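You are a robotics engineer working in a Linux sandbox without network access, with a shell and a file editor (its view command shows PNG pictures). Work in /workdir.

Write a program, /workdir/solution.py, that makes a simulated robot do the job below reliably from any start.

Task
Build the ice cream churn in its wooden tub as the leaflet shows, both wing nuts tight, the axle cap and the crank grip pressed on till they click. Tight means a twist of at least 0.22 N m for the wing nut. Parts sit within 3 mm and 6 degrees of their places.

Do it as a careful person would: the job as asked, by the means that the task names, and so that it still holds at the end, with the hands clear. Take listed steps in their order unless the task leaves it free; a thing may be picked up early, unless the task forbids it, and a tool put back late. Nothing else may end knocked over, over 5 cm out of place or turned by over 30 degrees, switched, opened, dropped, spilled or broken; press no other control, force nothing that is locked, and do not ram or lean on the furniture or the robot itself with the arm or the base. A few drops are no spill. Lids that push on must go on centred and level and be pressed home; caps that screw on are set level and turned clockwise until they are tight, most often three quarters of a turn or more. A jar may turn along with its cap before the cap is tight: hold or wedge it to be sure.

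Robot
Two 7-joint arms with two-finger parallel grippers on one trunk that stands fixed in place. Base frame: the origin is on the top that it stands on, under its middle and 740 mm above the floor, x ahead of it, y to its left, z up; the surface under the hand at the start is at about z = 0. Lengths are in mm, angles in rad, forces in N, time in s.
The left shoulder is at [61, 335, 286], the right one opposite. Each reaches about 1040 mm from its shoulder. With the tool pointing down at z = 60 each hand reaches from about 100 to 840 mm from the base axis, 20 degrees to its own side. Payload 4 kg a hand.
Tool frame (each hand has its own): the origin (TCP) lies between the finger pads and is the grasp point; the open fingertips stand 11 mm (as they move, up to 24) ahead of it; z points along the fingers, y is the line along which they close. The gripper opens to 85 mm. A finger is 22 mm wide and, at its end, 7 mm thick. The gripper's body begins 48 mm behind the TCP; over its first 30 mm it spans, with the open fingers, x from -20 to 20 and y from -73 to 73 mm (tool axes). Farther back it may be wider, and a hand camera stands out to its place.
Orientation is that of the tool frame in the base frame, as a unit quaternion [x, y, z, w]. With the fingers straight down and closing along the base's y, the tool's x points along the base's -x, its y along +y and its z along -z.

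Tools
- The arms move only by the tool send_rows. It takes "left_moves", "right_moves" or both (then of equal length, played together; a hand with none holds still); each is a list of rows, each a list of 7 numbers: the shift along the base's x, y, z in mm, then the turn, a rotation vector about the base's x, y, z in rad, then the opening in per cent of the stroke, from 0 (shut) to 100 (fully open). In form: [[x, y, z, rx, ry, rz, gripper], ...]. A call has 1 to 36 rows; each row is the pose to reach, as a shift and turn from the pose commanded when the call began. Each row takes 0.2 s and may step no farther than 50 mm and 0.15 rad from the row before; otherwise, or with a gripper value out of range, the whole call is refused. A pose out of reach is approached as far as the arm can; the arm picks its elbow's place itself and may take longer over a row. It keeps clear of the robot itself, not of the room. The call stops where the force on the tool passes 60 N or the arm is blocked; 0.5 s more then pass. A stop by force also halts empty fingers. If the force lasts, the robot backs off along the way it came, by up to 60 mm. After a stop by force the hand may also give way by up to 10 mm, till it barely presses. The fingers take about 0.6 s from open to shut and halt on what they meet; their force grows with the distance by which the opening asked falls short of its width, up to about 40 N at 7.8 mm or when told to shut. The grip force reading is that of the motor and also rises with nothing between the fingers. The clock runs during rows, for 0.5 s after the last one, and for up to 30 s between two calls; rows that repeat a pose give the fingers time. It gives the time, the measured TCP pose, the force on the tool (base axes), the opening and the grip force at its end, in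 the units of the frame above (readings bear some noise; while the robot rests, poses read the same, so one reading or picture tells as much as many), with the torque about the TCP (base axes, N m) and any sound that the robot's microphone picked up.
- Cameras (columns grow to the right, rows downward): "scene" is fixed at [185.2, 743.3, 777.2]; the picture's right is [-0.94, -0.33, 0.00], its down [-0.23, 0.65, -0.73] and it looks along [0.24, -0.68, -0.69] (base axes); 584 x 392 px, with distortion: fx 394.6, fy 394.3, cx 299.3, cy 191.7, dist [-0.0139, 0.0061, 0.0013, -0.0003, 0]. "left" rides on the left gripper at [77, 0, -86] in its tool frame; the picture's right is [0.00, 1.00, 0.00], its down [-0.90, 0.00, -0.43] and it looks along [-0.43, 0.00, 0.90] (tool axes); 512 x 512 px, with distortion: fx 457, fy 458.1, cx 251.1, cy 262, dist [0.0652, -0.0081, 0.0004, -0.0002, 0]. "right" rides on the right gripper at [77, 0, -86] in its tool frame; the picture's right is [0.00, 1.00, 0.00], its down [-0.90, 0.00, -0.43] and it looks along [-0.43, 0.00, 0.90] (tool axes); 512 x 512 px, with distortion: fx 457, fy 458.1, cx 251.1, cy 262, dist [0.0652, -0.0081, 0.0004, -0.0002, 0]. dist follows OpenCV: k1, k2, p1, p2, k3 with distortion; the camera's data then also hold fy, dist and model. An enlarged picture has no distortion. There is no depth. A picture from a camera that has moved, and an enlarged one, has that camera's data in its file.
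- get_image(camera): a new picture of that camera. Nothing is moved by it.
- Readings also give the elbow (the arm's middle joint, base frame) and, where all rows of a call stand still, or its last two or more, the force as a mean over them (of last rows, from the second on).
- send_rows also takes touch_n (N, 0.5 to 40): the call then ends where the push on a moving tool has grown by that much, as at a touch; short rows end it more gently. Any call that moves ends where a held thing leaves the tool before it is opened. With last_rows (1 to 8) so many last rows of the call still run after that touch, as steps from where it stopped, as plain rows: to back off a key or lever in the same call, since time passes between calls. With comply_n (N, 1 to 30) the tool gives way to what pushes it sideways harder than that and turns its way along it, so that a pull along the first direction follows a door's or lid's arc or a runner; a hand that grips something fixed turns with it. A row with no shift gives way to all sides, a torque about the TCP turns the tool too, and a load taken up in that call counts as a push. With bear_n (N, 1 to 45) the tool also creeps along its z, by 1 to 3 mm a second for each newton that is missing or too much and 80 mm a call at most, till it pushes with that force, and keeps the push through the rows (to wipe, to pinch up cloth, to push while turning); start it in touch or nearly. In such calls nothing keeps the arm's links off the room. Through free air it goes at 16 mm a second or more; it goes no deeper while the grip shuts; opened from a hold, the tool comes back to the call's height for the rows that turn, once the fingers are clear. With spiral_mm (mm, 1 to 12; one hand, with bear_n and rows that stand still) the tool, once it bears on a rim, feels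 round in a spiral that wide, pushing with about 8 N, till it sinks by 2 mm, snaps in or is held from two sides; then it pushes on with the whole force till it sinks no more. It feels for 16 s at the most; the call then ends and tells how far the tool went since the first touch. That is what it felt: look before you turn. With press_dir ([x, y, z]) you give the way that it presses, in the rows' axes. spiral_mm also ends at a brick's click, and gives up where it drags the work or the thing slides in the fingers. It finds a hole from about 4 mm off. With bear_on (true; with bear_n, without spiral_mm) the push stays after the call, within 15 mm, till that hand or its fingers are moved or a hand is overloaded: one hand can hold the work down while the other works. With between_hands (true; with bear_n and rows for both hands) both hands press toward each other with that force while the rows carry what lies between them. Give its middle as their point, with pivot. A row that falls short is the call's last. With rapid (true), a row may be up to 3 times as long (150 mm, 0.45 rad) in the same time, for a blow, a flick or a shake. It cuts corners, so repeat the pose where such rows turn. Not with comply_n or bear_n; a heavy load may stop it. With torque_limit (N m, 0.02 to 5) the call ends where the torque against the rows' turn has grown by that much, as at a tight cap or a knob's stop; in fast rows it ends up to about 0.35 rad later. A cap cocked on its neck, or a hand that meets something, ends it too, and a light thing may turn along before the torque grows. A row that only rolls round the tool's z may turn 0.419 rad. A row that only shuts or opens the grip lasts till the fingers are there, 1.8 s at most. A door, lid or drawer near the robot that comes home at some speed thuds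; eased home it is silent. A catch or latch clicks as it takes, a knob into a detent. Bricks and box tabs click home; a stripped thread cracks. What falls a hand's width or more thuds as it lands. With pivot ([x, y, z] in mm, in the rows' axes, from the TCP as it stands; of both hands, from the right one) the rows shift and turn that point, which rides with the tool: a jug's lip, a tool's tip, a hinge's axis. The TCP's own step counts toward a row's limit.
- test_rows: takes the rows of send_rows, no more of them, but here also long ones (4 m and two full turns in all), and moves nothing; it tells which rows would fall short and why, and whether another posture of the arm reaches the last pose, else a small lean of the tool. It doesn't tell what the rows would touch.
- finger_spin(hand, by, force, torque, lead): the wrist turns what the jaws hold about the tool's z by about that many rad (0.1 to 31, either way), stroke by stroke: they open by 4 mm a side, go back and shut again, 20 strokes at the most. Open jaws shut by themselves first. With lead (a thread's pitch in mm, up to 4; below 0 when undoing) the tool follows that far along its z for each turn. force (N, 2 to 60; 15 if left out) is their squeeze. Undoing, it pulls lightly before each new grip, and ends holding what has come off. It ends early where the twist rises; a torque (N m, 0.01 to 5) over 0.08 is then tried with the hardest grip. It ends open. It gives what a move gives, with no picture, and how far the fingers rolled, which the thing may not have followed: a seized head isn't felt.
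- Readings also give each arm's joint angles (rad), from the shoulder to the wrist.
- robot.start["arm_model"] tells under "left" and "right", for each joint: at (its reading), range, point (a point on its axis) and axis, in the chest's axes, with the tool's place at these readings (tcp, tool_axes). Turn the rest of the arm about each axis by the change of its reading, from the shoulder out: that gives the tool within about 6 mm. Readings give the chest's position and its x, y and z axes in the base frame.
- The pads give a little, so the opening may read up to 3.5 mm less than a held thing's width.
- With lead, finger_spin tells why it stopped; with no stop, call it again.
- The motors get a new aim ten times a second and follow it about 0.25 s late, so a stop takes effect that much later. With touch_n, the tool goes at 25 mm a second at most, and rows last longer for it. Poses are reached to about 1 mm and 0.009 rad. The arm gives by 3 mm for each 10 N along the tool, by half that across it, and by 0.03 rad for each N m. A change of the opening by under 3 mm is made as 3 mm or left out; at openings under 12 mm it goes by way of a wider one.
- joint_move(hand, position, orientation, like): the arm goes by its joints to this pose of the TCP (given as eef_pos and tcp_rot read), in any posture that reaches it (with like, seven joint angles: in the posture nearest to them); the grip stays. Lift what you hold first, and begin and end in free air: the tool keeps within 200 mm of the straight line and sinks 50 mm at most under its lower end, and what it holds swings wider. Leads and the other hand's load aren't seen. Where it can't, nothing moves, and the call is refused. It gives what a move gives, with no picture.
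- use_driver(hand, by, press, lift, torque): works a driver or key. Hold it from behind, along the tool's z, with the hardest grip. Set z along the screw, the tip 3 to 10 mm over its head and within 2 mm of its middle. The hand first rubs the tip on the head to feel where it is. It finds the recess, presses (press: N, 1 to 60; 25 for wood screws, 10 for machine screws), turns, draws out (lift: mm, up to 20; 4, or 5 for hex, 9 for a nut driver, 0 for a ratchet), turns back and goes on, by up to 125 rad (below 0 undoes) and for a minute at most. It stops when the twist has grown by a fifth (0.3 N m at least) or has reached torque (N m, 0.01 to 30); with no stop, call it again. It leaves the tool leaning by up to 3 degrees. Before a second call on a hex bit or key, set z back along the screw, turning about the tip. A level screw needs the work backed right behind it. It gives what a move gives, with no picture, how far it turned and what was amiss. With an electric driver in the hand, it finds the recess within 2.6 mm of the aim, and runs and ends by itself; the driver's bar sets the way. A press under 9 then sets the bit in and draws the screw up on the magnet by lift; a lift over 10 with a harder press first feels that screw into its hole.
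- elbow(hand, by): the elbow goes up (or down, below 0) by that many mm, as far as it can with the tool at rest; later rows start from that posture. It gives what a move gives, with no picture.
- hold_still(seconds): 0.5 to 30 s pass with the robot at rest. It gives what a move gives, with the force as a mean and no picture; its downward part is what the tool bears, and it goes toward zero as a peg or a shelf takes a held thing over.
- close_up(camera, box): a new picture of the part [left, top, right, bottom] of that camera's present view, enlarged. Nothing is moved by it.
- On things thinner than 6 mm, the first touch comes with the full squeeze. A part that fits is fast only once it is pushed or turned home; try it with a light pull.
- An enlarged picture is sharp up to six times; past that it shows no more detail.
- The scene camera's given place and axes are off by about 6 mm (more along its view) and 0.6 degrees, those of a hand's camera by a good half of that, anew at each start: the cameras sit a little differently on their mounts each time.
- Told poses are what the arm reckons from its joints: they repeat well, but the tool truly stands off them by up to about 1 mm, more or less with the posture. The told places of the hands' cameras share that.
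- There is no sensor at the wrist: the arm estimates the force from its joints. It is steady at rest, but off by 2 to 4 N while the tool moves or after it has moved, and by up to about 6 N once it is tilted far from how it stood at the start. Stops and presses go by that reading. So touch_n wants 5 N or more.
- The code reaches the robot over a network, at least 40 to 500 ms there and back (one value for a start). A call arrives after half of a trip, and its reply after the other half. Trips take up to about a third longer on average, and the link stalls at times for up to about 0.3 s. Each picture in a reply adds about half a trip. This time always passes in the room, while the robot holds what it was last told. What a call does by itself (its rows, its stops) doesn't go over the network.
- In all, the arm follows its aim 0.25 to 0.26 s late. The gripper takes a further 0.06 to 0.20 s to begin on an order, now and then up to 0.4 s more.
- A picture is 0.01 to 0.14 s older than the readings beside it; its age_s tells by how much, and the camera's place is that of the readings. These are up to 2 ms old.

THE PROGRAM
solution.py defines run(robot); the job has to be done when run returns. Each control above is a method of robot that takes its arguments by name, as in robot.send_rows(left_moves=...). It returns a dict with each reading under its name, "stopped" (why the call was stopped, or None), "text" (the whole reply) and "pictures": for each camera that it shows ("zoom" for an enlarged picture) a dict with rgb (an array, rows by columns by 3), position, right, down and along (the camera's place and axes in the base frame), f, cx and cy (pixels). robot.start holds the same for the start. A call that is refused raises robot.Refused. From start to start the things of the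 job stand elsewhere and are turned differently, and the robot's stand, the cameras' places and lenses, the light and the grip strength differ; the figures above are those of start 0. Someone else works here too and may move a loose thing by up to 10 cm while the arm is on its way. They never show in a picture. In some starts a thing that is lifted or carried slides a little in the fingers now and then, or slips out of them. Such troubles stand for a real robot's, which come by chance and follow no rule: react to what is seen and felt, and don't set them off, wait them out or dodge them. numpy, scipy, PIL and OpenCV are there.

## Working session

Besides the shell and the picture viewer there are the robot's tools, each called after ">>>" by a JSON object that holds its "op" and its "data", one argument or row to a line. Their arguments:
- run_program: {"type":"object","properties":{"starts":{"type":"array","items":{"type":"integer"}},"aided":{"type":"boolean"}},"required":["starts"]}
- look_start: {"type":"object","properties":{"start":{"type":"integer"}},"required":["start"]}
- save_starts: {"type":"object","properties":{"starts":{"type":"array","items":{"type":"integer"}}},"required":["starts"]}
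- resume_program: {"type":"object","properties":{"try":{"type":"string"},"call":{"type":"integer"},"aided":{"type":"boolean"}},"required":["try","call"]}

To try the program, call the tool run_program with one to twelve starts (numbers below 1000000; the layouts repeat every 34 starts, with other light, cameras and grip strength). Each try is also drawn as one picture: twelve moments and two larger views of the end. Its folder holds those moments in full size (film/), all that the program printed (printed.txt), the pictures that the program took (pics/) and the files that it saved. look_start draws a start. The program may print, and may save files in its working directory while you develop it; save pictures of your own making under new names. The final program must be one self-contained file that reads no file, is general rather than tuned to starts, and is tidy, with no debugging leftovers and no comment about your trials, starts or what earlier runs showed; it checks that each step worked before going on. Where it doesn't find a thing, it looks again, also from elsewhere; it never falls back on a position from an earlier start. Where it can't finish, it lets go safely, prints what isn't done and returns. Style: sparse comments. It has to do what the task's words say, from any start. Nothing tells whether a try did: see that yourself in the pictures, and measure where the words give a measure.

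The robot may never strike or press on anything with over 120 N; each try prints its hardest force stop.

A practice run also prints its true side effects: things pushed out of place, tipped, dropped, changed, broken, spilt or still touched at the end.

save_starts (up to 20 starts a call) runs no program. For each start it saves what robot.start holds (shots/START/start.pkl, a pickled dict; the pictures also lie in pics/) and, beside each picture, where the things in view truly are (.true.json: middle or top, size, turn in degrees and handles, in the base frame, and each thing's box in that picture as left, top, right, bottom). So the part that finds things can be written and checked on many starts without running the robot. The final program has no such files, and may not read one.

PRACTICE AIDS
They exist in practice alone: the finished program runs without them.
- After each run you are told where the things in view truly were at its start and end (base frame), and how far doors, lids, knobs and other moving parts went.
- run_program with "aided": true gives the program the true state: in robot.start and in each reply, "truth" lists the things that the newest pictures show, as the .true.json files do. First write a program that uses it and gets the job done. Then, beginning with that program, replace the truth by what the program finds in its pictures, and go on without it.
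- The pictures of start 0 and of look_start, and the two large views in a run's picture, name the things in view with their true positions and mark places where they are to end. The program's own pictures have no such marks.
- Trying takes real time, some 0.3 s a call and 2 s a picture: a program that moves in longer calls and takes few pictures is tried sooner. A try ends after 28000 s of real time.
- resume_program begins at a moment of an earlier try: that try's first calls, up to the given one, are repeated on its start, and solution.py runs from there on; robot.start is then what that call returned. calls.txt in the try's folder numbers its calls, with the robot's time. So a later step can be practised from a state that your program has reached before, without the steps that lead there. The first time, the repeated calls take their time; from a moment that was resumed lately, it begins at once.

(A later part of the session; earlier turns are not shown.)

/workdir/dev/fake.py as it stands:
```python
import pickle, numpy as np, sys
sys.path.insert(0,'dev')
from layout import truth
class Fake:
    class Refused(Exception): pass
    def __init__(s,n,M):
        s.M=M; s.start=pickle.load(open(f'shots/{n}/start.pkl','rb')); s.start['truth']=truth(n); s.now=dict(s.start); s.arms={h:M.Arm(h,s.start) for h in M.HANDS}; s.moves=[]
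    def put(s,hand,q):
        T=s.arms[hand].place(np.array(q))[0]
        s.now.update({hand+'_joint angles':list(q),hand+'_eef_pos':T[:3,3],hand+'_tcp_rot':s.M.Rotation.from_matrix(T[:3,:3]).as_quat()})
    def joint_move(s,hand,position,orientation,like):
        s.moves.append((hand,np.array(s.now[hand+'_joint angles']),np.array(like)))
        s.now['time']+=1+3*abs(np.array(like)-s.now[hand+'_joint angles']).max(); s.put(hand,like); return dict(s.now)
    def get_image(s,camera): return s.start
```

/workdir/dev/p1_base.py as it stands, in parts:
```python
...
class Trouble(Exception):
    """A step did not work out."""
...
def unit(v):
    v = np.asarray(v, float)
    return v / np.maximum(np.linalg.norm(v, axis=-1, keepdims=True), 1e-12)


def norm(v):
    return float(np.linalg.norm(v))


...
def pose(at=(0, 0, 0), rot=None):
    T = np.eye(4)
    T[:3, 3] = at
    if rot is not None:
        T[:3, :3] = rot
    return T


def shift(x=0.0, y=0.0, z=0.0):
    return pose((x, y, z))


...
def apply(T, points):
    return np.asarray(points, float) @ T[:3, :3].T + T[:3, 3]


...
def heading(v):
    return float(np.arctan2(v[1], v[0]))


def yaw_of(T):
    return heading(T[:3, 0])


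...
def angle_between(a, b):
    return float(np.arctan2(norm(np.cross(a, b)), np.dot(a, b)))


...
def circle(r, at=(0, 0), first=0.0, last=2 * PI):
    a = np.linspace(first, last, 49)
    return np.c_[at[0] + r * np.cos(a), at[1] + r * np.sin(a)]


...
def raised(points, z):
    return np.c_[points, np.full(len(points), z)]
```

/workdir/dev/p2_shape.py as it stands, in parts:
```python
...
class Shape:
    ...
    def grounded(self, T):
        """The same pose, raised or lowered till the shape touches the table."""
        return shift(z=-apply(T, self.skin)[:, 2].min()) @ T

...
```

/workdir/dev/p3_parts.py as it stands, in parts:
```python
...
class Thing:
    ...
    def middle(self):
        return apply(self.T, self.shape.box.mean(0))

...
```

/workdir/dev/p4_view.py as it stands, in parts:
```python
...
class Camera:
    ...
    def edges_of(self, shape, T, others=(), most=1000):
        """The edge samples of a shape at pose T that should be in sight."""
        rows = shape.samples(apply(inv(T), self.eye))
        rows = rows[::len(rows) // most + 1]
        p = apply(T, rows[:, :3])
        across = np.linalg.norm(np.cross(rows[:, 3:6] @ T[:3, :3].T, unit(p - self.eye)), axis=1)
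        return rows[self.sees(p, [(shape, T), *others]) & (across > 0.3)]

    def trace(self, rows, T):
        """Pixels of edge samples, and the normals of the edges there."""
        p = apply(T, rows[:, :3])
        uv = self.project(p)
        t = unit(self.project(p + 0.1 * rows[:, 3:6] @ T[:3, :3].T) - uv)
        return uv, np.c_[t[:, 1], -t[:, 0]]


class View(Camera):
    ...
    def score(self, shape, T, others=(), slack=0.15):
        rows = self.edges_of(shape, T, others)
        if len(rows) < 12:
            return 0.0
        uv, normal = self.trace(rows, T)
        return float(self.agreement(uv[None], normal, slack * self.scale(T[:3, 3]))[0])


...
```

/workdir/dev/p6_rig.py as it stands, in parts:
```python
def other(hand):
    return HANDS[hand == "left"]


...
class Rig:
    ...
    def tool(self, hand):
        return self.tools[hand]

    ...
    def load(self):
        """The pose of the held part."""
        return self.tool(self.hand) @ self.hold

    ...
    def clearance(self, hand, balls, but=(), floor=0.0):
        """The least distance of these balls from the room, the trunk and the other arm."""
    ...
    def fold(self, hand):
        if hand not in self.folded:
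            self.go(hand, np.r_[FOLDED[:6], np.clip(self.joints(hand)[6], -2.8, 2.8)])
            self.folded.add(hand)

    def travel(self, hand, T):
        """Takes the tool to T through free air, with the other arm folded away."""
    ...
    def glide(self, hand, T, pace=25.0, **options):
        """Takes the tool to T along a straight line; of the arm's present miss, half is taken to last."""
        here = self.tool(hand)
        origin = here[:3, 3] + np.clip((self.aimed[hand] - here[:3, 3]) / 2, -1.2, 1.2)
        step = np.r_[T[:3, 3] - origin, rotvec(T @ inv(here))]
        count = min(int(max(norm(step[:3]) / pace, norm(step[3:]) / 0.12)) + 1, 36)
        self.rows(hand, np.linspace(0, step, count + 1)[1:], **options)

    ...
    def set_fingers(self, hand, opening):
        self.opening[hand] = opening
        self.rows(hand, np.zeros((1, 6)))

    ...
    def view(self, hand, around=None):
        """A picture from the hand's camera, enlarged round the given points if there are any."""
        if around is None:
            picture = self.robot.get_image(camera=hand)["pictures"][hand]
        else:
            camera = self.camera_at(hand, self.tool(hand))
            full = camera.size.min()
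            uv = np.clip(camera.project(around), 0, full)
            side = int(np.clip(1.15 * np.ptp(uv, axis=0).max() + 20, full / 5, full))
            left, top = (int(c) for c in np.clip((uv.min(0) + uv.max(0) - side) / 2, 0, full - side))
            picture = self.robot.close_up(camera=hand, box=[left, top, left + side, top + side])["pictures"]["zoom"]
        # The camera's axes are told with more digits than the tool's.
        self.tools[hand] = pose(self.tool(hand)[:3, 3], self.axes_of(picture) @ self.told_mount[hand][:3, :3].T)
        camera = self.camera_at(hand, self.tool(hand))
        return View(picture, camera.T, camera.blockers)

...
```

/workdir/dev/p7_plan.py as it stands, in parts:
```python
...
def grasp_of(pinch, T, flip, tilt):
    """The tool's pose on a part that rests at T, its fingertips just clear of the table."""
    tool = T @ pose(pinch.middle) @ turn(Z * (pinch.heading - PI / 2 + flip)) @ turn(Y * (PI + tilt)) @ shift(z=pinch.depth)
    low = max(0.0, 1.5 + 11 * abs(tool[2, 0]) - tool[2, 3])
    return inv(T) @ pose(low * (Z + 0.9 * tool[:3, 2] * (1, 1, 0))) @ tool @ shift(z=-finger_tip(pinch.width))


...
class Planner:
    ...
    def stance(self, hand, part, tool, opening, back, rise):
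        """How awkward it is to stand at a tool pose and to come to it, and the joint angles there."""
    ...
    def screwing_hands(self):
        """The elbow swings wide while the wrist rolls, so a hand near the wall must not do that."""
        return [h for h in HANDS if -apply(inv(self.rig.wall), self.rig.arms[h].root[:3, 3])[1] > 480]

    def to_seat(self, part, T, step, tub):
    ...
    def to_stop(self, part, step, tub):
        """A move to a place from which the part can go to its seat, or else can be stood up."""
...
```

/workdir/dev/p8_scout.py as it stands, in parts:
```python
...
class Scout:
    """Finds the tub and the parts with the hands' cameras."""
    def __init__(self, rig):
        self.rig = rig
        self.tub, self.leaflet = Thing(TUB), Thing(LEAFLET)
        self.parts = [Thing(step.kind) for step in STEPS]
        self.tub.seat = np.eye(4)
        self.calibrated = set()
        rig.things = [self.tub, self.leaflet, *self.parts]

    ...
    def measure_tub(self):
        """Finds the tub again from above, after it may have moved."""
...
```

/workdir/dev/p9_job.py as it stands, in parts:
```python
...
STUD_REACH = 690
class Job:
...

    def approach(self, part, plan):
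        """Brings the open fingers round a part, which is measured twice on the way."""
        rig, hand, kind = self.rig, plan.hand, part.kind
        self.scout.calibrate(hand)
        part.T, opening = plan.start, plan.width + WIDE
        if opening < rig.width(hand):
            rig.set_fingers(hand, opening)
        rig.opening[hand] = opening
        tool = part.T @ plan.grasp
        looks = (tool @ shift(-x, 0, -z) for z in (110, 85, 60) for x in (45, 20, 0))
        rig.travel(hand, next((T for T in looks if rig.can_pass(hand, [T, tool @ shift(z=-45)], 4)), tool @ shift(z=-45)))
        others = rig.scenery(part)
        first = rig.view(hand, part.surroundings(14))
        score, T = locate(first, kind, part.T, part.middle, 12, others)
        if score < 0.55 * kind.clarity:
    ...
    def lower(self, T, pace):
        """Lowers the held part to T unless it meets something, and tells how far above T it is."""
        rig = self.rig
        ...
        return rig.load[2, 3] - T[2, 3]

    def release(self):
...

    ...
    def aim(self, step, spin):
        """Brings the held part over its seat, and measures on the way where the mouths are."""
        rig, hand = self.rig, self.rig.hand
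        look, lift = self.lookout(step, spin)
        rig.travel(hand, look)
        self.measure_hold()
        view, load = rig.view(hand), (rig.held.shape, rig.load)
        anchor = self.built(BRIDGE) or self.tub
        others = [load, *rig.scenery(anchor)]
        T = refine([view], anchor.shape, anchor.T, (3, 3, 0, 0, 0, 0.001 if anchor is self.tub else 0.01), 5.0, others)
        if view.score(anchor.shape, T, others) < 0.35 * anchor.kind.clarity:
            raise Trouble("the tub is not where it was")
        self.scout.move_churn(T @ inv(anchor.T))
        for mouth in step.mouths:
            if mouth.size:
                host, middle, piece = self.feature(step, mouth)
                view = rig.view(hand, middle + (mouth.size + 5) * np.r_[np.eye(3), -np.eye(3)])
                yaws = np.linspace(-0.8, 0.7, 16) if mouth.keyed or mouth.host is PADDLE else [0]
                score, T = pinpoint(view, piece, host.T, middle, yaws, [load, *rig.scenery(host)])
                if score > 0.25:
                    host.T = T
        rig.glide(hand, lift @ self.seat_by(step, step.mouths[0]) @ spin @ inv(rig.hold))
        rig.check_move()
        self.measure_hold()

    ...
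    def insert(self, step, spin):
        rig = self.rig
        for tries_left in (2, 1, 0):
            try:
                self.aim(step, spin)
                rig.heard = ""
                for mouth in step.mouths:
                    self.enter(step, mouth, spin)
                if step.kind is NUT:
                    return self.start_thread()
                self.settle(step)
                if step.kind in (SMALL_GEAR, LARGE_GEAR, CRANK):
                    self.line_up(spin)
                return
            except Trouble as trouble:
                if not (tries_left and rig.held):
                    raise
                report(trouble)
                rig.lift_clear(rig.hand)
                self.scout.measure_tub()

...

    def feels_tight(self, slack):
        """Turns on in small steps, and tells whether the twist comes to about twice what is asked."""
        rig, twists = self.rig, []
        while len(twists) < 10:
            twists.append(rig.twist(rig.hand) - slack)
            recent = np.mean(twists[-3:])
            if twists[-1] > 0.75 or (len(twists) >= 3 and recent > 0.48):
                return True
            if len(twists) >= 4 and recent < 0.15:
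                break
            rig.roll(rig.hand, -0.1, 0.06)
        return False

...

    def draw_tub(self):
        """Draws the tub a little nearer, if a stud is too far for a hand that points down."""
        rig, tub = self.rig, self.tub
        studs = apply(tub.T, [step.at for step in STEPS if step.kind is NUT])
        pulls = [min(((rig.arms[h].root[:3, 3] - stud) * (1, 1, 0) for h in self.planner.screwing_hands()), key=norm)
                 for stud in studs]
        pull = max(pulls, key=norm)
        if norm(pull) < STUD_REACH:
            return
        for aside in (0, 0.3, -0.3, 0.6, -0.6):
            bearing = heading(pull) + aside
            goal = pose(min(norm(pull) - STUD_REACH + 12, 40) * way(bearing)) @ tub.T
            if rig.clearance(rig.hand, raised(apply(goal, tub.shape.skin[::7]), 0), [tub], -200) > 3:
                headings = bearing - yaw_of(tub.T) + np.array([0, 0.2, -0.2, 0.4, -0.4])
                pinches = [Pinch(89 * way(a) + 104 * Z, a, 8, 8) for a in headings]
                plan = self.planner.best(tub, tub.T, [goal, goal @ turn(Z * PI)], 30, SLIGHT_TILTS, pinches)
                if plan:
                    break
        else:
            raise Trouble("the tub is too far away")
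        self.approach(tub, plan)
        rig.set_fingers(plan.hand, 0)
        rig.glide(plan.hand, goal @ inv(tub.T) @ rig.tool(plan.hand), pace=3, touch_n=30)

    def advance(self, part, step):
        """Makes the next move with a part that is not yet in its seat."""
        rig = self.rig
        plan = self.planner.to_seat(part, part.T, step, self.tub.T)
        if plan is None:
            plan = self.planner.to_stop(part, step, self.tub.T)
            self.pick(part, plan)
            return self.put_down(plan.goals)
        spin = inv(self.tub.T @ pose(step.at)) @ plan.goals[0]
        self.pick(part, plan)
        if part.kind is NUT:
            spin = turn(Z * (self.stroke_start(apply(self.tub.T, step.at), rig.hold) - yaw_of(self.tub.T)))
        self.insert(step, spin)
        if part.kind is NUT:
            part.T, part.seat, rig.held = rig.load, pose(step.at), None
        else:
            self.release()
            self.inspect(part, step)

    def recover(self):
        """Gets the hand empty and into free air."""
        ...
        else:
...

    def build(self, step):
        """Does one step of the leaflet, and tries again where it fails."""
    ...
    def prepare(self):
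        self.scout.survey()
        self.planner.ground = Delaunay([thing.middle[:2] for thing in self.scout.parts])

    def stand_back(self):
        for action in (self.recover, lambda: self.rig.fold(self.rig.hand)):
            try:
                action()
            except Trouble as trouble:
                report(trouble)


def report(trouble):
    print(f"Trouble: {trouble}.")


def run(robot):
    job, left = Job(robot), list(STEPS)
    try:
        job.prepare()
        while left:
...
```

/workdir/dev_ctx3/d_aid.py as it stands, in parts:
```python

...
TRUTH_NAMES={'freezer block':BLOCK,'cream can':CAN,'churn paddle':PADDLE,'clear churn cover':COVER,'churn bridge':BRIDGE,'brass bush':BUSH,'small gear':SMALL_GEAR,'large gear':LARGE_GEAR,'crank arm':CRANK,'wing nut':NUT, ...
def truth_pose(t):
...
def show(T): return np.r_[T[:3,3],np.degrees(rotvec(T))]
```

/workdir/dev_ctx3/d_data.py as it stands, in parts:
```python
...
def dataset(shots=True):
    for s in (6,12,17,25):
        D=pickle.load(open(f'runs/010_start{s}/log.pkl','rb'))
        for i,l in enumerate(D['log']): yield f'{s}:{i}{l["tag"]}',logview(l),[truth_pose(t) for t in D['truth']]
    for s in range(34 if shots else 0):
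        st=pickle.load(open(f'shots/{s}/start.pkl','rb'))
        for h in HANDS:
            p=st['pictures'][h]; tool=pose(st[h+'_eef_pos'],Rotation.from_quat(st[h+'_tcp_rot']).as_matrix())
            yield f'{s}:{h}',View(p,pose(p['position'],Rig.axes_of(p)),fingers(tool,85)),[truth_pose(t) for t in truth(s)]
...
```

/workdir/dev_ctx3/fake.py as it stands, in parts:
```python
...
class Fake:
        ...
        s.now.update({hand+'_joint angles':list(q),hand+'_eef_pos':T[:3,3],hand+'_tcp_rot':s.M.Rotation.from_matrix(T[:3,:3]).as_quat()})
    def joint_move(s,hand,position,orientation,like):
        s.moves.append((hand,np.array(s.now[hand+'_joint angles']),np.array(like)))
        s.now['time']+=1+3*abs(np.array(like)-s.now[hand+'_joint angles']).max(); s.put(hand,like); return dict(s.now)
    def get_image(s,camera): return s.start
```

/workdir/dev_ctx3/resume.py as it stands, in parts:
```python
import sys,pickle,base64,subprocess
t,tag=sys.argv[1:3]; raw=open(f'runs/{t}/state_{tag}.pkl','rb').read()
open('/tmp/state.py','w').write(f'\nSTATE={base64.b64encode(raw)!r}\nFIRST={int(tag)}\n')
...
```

```bash
cd /workdir && python3 - <<'E'
def sub(path, old, new, count=1):
    s=open(path).read(); assert old in s,(path,old); open(path,'w').write(s.replace(old,new,count))
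p='dev/p9_job.py'
s=open(p).read()
a=s.index('    def draw_tub'); b=s.index('    def advance')
s=s[:a]+'''    def stud_offset(self):
        """The way from the farther stud to the base of the arm that would screw its nut on."""
        bases = [self.rig.arms[hand].root[:3, 3] for hand in self.planner.screwing_hands()]
        studs = apply(self.tub.T, [step.at for step in STEPS if step.kind is NUT])
        return max((min(((base - stud) * (1, 1, 0) for base in bases), key=norm) for stud in studs), key=norm)

    def draw_tub(self, offset):
        """Slides the tub by its rim, no farther than it takes to bring both studs within reach."""
        rig, tub = self.rig, self.tub
        length = min(norm(offset) - STUD_REACH + 12, 40)
        ways = itertools.product((0, 0.3, -0.3, 0.6, -0.6), (0, 0.25, -0.25, 0.5, -0.5), (rig.hand, other(rig.hand)), (0, PI))
        for aside, along, hand, flip in ways:
            pull = pose(length * way(heading(offset) + aside))
            angle = heading(offset) + aside + along - yaw_of(tub.T)
            grasp = grasp_of(Pinch(89 * way(angle) + 104 * Z, angle, 8, 8), tub.T, flip, 0)
            room = rig.clearance(hand, raised(apply(pull @ tub.T, tub.shape.skin[::7]), 0), [tub], -200)
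            stances = [self.planner.stance(hand, None, tub.T @ grasp, 24, 45, 30),
                       self.planner.stance(hand, tub, pull @ tub.T @ grasp, 24, 24, 30)]
            if room > 3 and all(stances):
                break
        else:
            raise Trouble("the tub is too far away")
        self.scout.calibrate(hand)
        rig.travel(hand, tub.T @ grasp @ shift(z=-110))
        rig.set_fingers(hand, 24)
        rig.glide(hand, tub.T @ grasp, pace=6, touch_n=12)
        if not rig.now["stopped"]:
            rig.set_fingers(hand, 0)
            rig.glide(hand, pull @ rig.tool(hand), pace=3, touch_n=30)
            tub.T = pull @ tub.T
        self.recover()
        self.scout.measure_tub()

'''+s[b:]
s=s.replace('''for thing in self.scout.parts])

    def stand_back(self):
        for action in (self.recover, lambda: self.rig.fold(self.rig.hand)):
            try:
                action()
            except Trouble as trouble:
                report(trouble)
''','''for thing in self.scout.parts])
        for _ in range(2):
            if norm(self.stud_offset()) > STUD_REACH:
                self.draw_tub(self.stud_offset())

    def let_go(self):
        """Lowers what is still held onto whatever is under it."""
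        if self.rig.held:
            self.lower(shift(z=-300) @ self.rig.load, 9)
            self.release()

    def stand_back(self):
        for action in (self.recover, self.let_go, lambda: self.rig.fold(self.rig.hand)):
            try:
                action()
            except Trouble as trouble:
                report(trouble)
''')
open(p,'w').write(s)
E
cat > dev/d_log.py <<'E'

# ---- dev logging
import inspect, traceback
LOG=dict(n=0,job=None,truth={})
_out=open('log.txt','w')
def log(*a): _out.write(' '.join(map(str,a))+'\n'); _out.flush()
def overlay(v,items,others=(),im=None):
    im=v.rgb.copy() if im is None else im
    for sh,T,col in items:
        rows=v.edges_of(sh,T,others); uv,n=v.trace(rows,T)
        for p in uv: cv2.circle(im,tuple(np.round(p*16).astype(int)),12,col,-1,cv2.LINE_AA,4)
    return im
def caller():
    f=sys._getframe(2)
    while f.f_code.co_name in('call','rows','glide','lower','set_fingers','_call','roll','<genexpr>'): f=f.f_back
    return f.f_code.co_name
import sys
def name_of(shape): return [k.name for k in TRUTH_NAMES.values() if k.shape.solids is shape.solids][0].replace(' ','')
def truth_of(shape,T):
    c=[(norm(np.array(t['centre'])-apply(T,k.shape.box.mean(0))),np.array(t['centre'])-apply(T,k.shape.box.mean(0)),t) for t in LOG.get('last',[]) for k in [TRUTH_NAMES.get(t['name'])] if k and k.shape.solids is shape.solids]
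    if not c: return ''
    _,d,t=min(c,key=lambda x:x[0]); return f'true-est={d.round(1)} yaw={t["yaw"]} tilt={t["tilt"]}'
def pack(v): return dict(png=cv2.imencode('.jpg',v.rgb,[1,95])[1],f=v.f,centre=v.centre,T=v.T,fingers=[b[1] for b in v.blockers])
def record(who,views,shape,T,F,others,frame):
    fr=pose(T[:3,3]) if frame is None else frame
    d=inv(fr)@F@inv(T)@fr; LOG['n']+=1
    v=views[-1]; name=name_of(shape)
    log(f'   [{LOG["n"]}] {who} {name} d={show(d).round(1)} sc={v.score(shape,T,others):.2f}>{v.score(shape,F,others):.2f}/{len(v.edges_of(shape,F,others))} at {show(F).round(1)}',truth_of(shape,F))
    cv2.imwrite(f'dbg{LOG["n"]:03d}_{who}_{name}.jpg',overlay(v,[(shape,F,(0,255,0))],others)[...,::-1])
    pickle.dump(dict(who=who,views=[pack(v) for v in views],T=T,F=F,name=name,frame=frame,truth=LOG.get('last'),others=[(name_of(s),P) for s,P in others]),open(f'dbg{LOG["n"]:03d}.pkl','wb'))
_refine=refine
def refine(views,shape,T,sigma,reach=3.0,others=(),frame=None):
    F=_refine(views,shape,T,sigma,reach,others,frame)
    f=sys._getframe(1); who=f.f_code.co_name
    if who not in ('search','locate','pinpoint','<listcomp>','<genexpr>'): record(who,views,shape,T,F,others,frame)
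    return F
_locate=locate
def locate(view,kind,rest,centre,radius,others=()):
    s,F=_locate(view,kind,rest,centre,radius,others); who=sys._getframe(1).f_code.co_name
    if who in('confirm','approach'): record('locate_'+who,[view],kind.shape,rest,F,others,None)
    elif s>0.3*kind.clarity: log(f'     cand {kind.name} {s:.2f} {F[:3,3].round()}',truth_of(kind.shape,F))
    return s,F
_pinpoint=pinpoint
def pinpoint(view,shape,T,point,yaws,others):
    s,F=_pinpoint(view,shape,T,point,yaws,others); record('pinpoint',[view],shape,T,F,others,pose(point)); return s,F
_note=Rig.note
def note(self,r):
    _note(self,r)
    if getattr(self,'things',None) is None or 'last' not in LOG: LOG['last']=r.get('truth',[])
Rig.note=note
_call=Rig.call
def call(self,name,**a):
    held=self.held
    try: return _call(self,name,**a)
    finally:
        r=self.now
        h=a.get('hand') or ('left' if 'left_moves' in a else 'right')
        if name!='joint_move' or r['stopped'] or held or r.get('heard'):
            opts={k:v for k,v in a.items() if not k.endswith('moves') and k!='hand'} if name!='joint_move' else 'J'
            last=np.round(a[h+'_moves'][-1],1)[[0,1,2,5]].tolist() if h+'_moves' in a else ''
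            part=f' part={self.load[:3,3].round(1)}' if held else f' tcp={self.tool(h)[:3,3].round(1)}'
            who=caller()
            tq=f' M={r[h+"_ft_torque"][2]} q={np.round(r[h+"_joint angles"],1)[[2,6]]}' if who in('tighten','feels_tight','start_thread') else ''
            log(f'{r["time"]:.0f} #{self.robot.n} {who} {h[0]} {last} {opts or ""}{part} F={r[h+"_wrist_force"]} w={r[h+"_grip_width"]}{tq} {(r["stopped"] or "").split(";")[0].split("): ")[-1]} {r.get("heard") or ""}')
Rig.call=call
_calibrate=calibrate
def calibrate(*a):
    m,T=_calibrate(*a); log('   calibrate',len(a[0]),show(m),show(T),truth_of(TUB.shape,T)); return m,T
_report=report
def report(t):
    _report(f'[{LOG["job"].rig.now["time"]:.0f}s] {t}'); log('!! TROUBLE',type(t).__name__,t,[f.name for f in traceback.extract_tb(t.__traceback__)][-4:])
_scan=Scout.scan
def scan(self,parts,fallen):
    t=time.process_time(); log('  scan',self.rig.hand,self.rig.tool(self.rig.hand)[:3,3].round(),fallen,len(parts)); _scan(self,parts,fallen)
    log('  scanned',round(time.process_time()-t,1),'s; missing',[p.name for p in parts if p.T is None])
Scout.scan=scan
_pick=Job.pick
def pick(self,part,plan):
    log(f'  plan {part.name} {plan.hand} cost={plan.cost:.1f} w={plan.width} tilt={np.degrees(angle_between((plan.start@plan.grasp)[:3,2],-Z)):.0f}/{np.degrees(angle_between((plan.goals[0]@plan.grasp)[:3,2],-Z)):.0f} from {show(plan.start).round()} to {show(plan.goals[0]).round()} cpu={time.process_time():.0f}')
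    _pick(self,part,plan)
Job.pick=pick
class Proxy:
    def __init__(s,robot,start=None,n=0): s.r=robot; s.start=start or robot.start; s.n=n; s.Refused=robot.Refused
    def __getattr__(s,name):
        f=getattr(s.r,name)
        def g(**a):
            s.n+=1; r=f(**a)
            if name in('get_image','close_up') and r.get('truth') is not None: LOG['last']=r['truth']
            return r
        return g
def plain(v):
    return {k:plain(x) for k,x in v.items()} if isinstance(v,dict) else v
def save(job,tag):
    rig=job.rig; st=plain({k:v for k,v in rig.robot.start.items() if k!='text'})
    for p in st['pictures'].values(): p['rgb']=np.zeros(p['rgb'].shape[:2]+(0,),np.uint8)
    pickle.dump(dict(n=rig.robot.n,start=st,rig={k:getattr(rig,k) for k in('mount','opening','folded','wall','aimed','hand')},things=[{k:v for k,v in vars(t).items() if k not in('kind','shape')} for t in rig.things],calibrated=job.scout.calibrated,ground=job.planner.ground.points),open(f'state_{tag}.pkl','wb'))
def begin(robot):
    if 'STATE' in globals():
        import base64; S=pickle.loads(base64.b64decode(STATE))
        job=Job(Proxy(robot,S['start'],S['n'])); job.rig.note(robot.start); vars(job.rig).update(S['rig']); job.scout.calibrated=S['calibrated']; job.planner.ground=Delaunay(S['ground'])
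        for t,d in zip(job.rig.things,S['things']): vars(t).update(d)
        LOG['job']=job; return job,FIRST
    LOG['job']=Job(Proxy(robot)); return LOG['job'],None
def run(robot):
    job,first=begin(robot); k=-1
    try:
        if first is None: job.prepare()
        for k,step in enumerate(STEPS[:globals().get('LAST',14)]):
            if k>=(first or 0): save(job,k); log('==',k,step.kind.name); job.build(step)
        print('done'); log('== 14 done')
    except Trouble as t: report(t); print('gave up at',k)
    except Exception: print(traceback.format_exc()[-900:]); log(traceback.format_exc())
    job.stand_back(); log('cpu',time.process_time())
E
cat > dev/pr.sh <<'E'
#!/bin/bash
# usage: pr.sh TRY FROM TO [width]  (step numbers; FROM=-1 for the survey)
f=/workdir/runs/$1/log.txt
if [ $2 = -1 ]; then sed -n "1,/^== $3 /p" $f; else sed -n "/^== $2 /,/^== $3 /p" $f; fi | sed -e 's/the force on the tool changed by as much as was asked/TOUCH/' -e "s/{'touch_n': [0-9]*}/t/" -e "s/{'torque_limit': [0-9.]*}/tq/" -e 's/-0\.0,/0,/g; s/\b0\.0,/0,/g; s/-0\. /0 /g; s/\. / /g; s/  */ /g; s/\[ /[/g; s/, /,/g; s/ \]/]/g' | cut -c1-${4:-200}
E
cat > dev/t4.py <<'E'
# planner-only test over layouts
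import sys,types,os; os.chdir('/workdir')
exec(open('dev/d_data.py').read())
from fake import Fake
M=types.SimpleNamespace(**globals())
for n in map(int,sys.argv[1:]):
    robot=Fake(n,M); job=Job(robot); rig=job.rig
    for t in robot.start['truth']:
        k,T=truth_pose(t)
        if k is GRIP: T=GRIP.shape.grounded(T)
        th=[x for x in rig.things if x.kind is k and x.T is None][0]; th.T=T
    rig.wall=job.tub.T@shift(0,500,0); job.planner.ground=Delaunay([t.middle[:2] for t in job.scout.parts])
    out=[]; t0=time.time()
    off=job.stud_offset()
    if norm(off)>STUD_REACH:
        pull=pose(unit(off)*(norm(off)-STUD_REACH+12)); out.append(f'draw {norm(off):.0f} room {rig.clearance("left", raised(apply(pull @ job.tub.T, TUB.shape.skin[::7]), 0), [job.tub], -200):.0f}'); job.tub.T=pull@job.tub.T
    for step in STEPS:
        loose=[p for p in job.scout.parts if p.kind is step.kind and p.seat is None]
        part=min(loose,key=lambda p: job.planner.to_seat(p,p.T,step,job.tub.T) is None)
        for hop in range(4):
            plan=job.planner.to_seat(part,part.T,step,job.tub.T)
            if plan: 
                rig.hand=plan.hand; break
            try: plan=job.planner.to_stop(part,step,job.tub.T)
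            except Trouble as e: out.append(f'FAIL {part.name} {part.T[:2,3].round()}'); break
            rig.hand=plan.hand
            tl=lambda T: round(np.degrees(angle_between((T@plan.grasp)[:3,2],-Z)))
            out.append(f'{part.name.split()[-1]}:{plan.hand[0]} w{plan.width} {tl(plan.start)}/{tl(plan.goals[0])}'); part.T=plan.goals[0]
        part.seat=pose(step.at); part.T=job.tub.T@part.seat
    print(n,round(time.time()-t0),'s',' | '.join(out),flush=True)
E
(python3 dev/t4.py 0 1 2 3 4 5 6 7 8 9 10 11 12 13 14 15 16 > /tmp/a.txt 2>&1 & python3 dev/t4.py 17 18 19 20 21 22 23 24 25 26 27 28 29 30 31 32 33 > /tmp/b.txt 2>&1; wait); cat /tmp/a.txt /tmp/b.txt
```

```text
0 8 s grip:l w27 5/5 | grip:l w27 64/20
Traceback (most recent call last):
  File "/workdir/dev/t4.py", line 12, in <module>
    rig.wall=job.tub.T@shift(0,500,0); job.planner.ground=Delaunay([t.middle[:2] for t in job.scout.parts])
                                                                    ^^^^^^^^
  File "dev/p3_parts.py", line 182, in middle
    return apply(self.T, self.shape.box.mean(0))
  File "dev/p1_base.py", line 83, in apply
    return np.asarray(points, float) @ T[:3, :3].T + T[:3, 3]
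                                       ~^^^^^^^^
TypeError: 'NoneType' object is not subscriptable
17 9 s draw 708 room 36 | bridge:l w10 46/46 | gear:r w64 46/46 | crank:r w8 34/34 | grip:r w27 5/5 | grip:l w27 64/20
18 7 s paddle:r w10 9/9 | bridge:l w10 34/34 | nut:r w16 0/0 | gear:r w40 20/20 | gear:r w64 46/46 | grip:l w27 64/20
19 6 s bridge:l w10 9/9 | nut:r w38 34/34 | gear:l w18 20/20 | grip:r w27 64/20
20 21 s can:r w4 20/20 | FAIL cover [993.  90.] | bush:l w25 20/20 | gear:l w40 20/20 | grip:r w27 38/46
21 4 s nut:l w38 0/0 | gear:r w18 34/34 | grip:r w27 38/46
22 5 s nut:r w16 9/9 | cap:l w22 20/20 | grip:l w27 50/34
23 5 s nut:l w38 9/9 | grip:l w27 64/20
24 8 s nut:l w16 20/20 | crank:r w8 20/20 | grip:r w27 5/5 | grip:r w27 38/46
25 5 s nut:l w16 0/0 | bush:r w25 9/9 | grip:l w27 38/46
26 3 s nut:l w16 0/0 | grip:l w27 64/20
27 3 s grip:r w27 27/57
28 3 s grip:r w27 64/20
29 4 s gear:l w64 9/9 | grip:r w27 38/46
30 3 s grip:l w27 27/57
31 7 s nut:l w16 9/9 | gear:r w40 20/20 | grip:r w27 5/5 | grip:r w27 38/46
32 3 s nut:r w38 9/9 | nut:l w38 9/9 | grip:r w27 38/46
33 14 s block:r w22 20/20 | FAIL cover [ 942. -125.] | nut:l w16 20/20 | grip:l w27 38/46
```

```bash
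cd /workdir && ls -la . dev && wc -l dev/p*.py
```

```text
.:
total 128
drwxr-xr-x  9 agent agent  4096 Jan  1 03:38 .
drwxr-xr-x 22 root  root   4096 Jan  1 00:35 ..
drwxr-xr-x  2 agent agent  4096 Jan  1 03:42 __pycache__
drwxr-xr-x  2 agent agent  4096 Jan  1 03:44 dev
drwxr-xr-x  2 agent agent  4096 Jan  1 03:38 dev_ctx3
drwxr-xr-x  2 agent agent  4096 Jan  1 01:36 pics
drwxr-xr-x 27 agent agent  4096 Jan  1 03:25 runs
drwxr-xr-x 36 agent agent  4096 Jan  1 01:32 shots
-rw-r--r--  1 agent agent 86560 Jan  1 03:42 solution.py
drwxr-xr-x  3 agent agent  4096 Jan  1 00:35 start0

dev:
total 216
drwxr-xr-x 2 agent agent  4096 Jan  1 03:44 .
drwxr-xr-x 9 agent agent  4096 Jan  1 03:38 ..
-rwxr-xr-x 1 agent agent   164 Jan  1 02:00 build.sh
-rw-r--r-- 1 agent agent   768 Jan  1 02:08 d_aid.py
-rw-r--r-- 1 agent agent  1425 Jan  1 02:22 d_data.py
-rw-r--r-- 1 agent agent  3418 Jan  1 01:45 d_fit.py
-rw-r--r-- 1 agent agent  6893 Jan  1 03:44 d_log.py
-rw-r--r-- 1 agent agent  1119 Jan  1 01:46 d_sift.py
-rw-r--r-- 1 agent agent   265 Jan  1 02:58 e1.py
-rw-r--r-- 1 agent agent  1615 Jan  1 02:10 e2.py
-rw-r--r-- 1 agent agent  1311 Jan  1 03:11 e3.py
-rw-r--r-- 1 agent agent  1240 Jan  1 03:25 e4.py
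-rw-r--r-- 1 agent agent   837 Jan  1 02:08 fake.py
-rw-r--r-- 1 agent agent  1781 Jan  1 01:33 layout.py
-rw-r--r-- 1 agent agent   449 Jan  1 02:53 m.py
-rw-r--r-- 1 agent agent   457 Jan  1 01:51 mount0.pkl
-rw-r--r-- 1 agent agent   457 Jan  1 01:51 mount0b.pkl
-rw-r--r-- 1 agent agent  3014 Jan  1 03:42 p1_base.py
-rw-r--r-- 1 agent agent  6766 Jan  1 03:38 p2_shape.py
-rw-r--r-- 1 agent agent  9397 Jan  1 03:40 p3_parts.py
-rw-r--r-- 1 agent agent 14224 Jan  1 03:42 p4_view.py
-rw-r--r-- 1 agent agent  2844 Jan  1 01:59 p5_arm.py
-rw-r--r-- 1 agent agent 12763 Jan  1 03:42 p6_rig.py
-rw-r--r-- 1 agent agent  8339 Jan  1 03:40 p7_plan.py
-rw-r--r-- 1 agent agent  7596 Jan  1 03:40 p8_scout.py
-rw-r--r-- 1 agent agent 22497 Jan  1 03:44 p9_job.py
-rwxr-xr-x 1 agent agent   467 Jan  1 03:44 pr.sh
-rw-r--r-- 1 agent agent   339 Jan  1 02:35 resume.py
-rw-r--r-- 1 agent agent   861 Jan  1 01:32 stats.py
-rw-r--r-- 1 agent agent  1001 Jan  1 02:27 t.py
-rw-r--r-- 1 agent agent  1359 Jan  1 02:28 t2.py
-rw-r--r-- 1 agent agent  1121 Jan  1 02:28 t3.py
-rw-r--r-- 1 agent agent  1741 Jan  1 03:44 t4.py
-rw-r--r-- 1 agent agent   407 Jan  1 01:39 u.py
-rw-r--r-- 1 agent agent   454 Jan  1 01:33 x0.py
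-rw-r--r-- 1 agent agent  2682 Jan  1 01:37 x1.py
  135 dev/p1_base.py
  145 dev/p2_shape.py
  186 dev/p3_parts.py
  270 dev/p4_view.py
   55 dev/p5_arm.py
  269 dev/p6_rig.py
  145 dev/p7_plan.py
  146 dev/p8_scout.py
  470 dev/p9_job.py
 1821 total
# Notes (dev)
Leaflet order: 1 tub; 2 two freezer blocks into pockets (tall pocket at tub +y, low one at -y); 3 can into ring; 4 paddle (blades along bridge);
5 cover; 6 bridge (axle pin on tub +x side, i.e. right when tall pocket is at back); 7 two wing nuts; 8 bush (small end down); 9 small gear (square);
10 large gear (square hub up); 11 crank (points outward, tub +x); 12 wooden grip (round end up) on crank pin + axle cap.
shots/0..33 saved. dev/layout.py truth(s). No gcc/matplotlib/torch. 2 CPUs.
```

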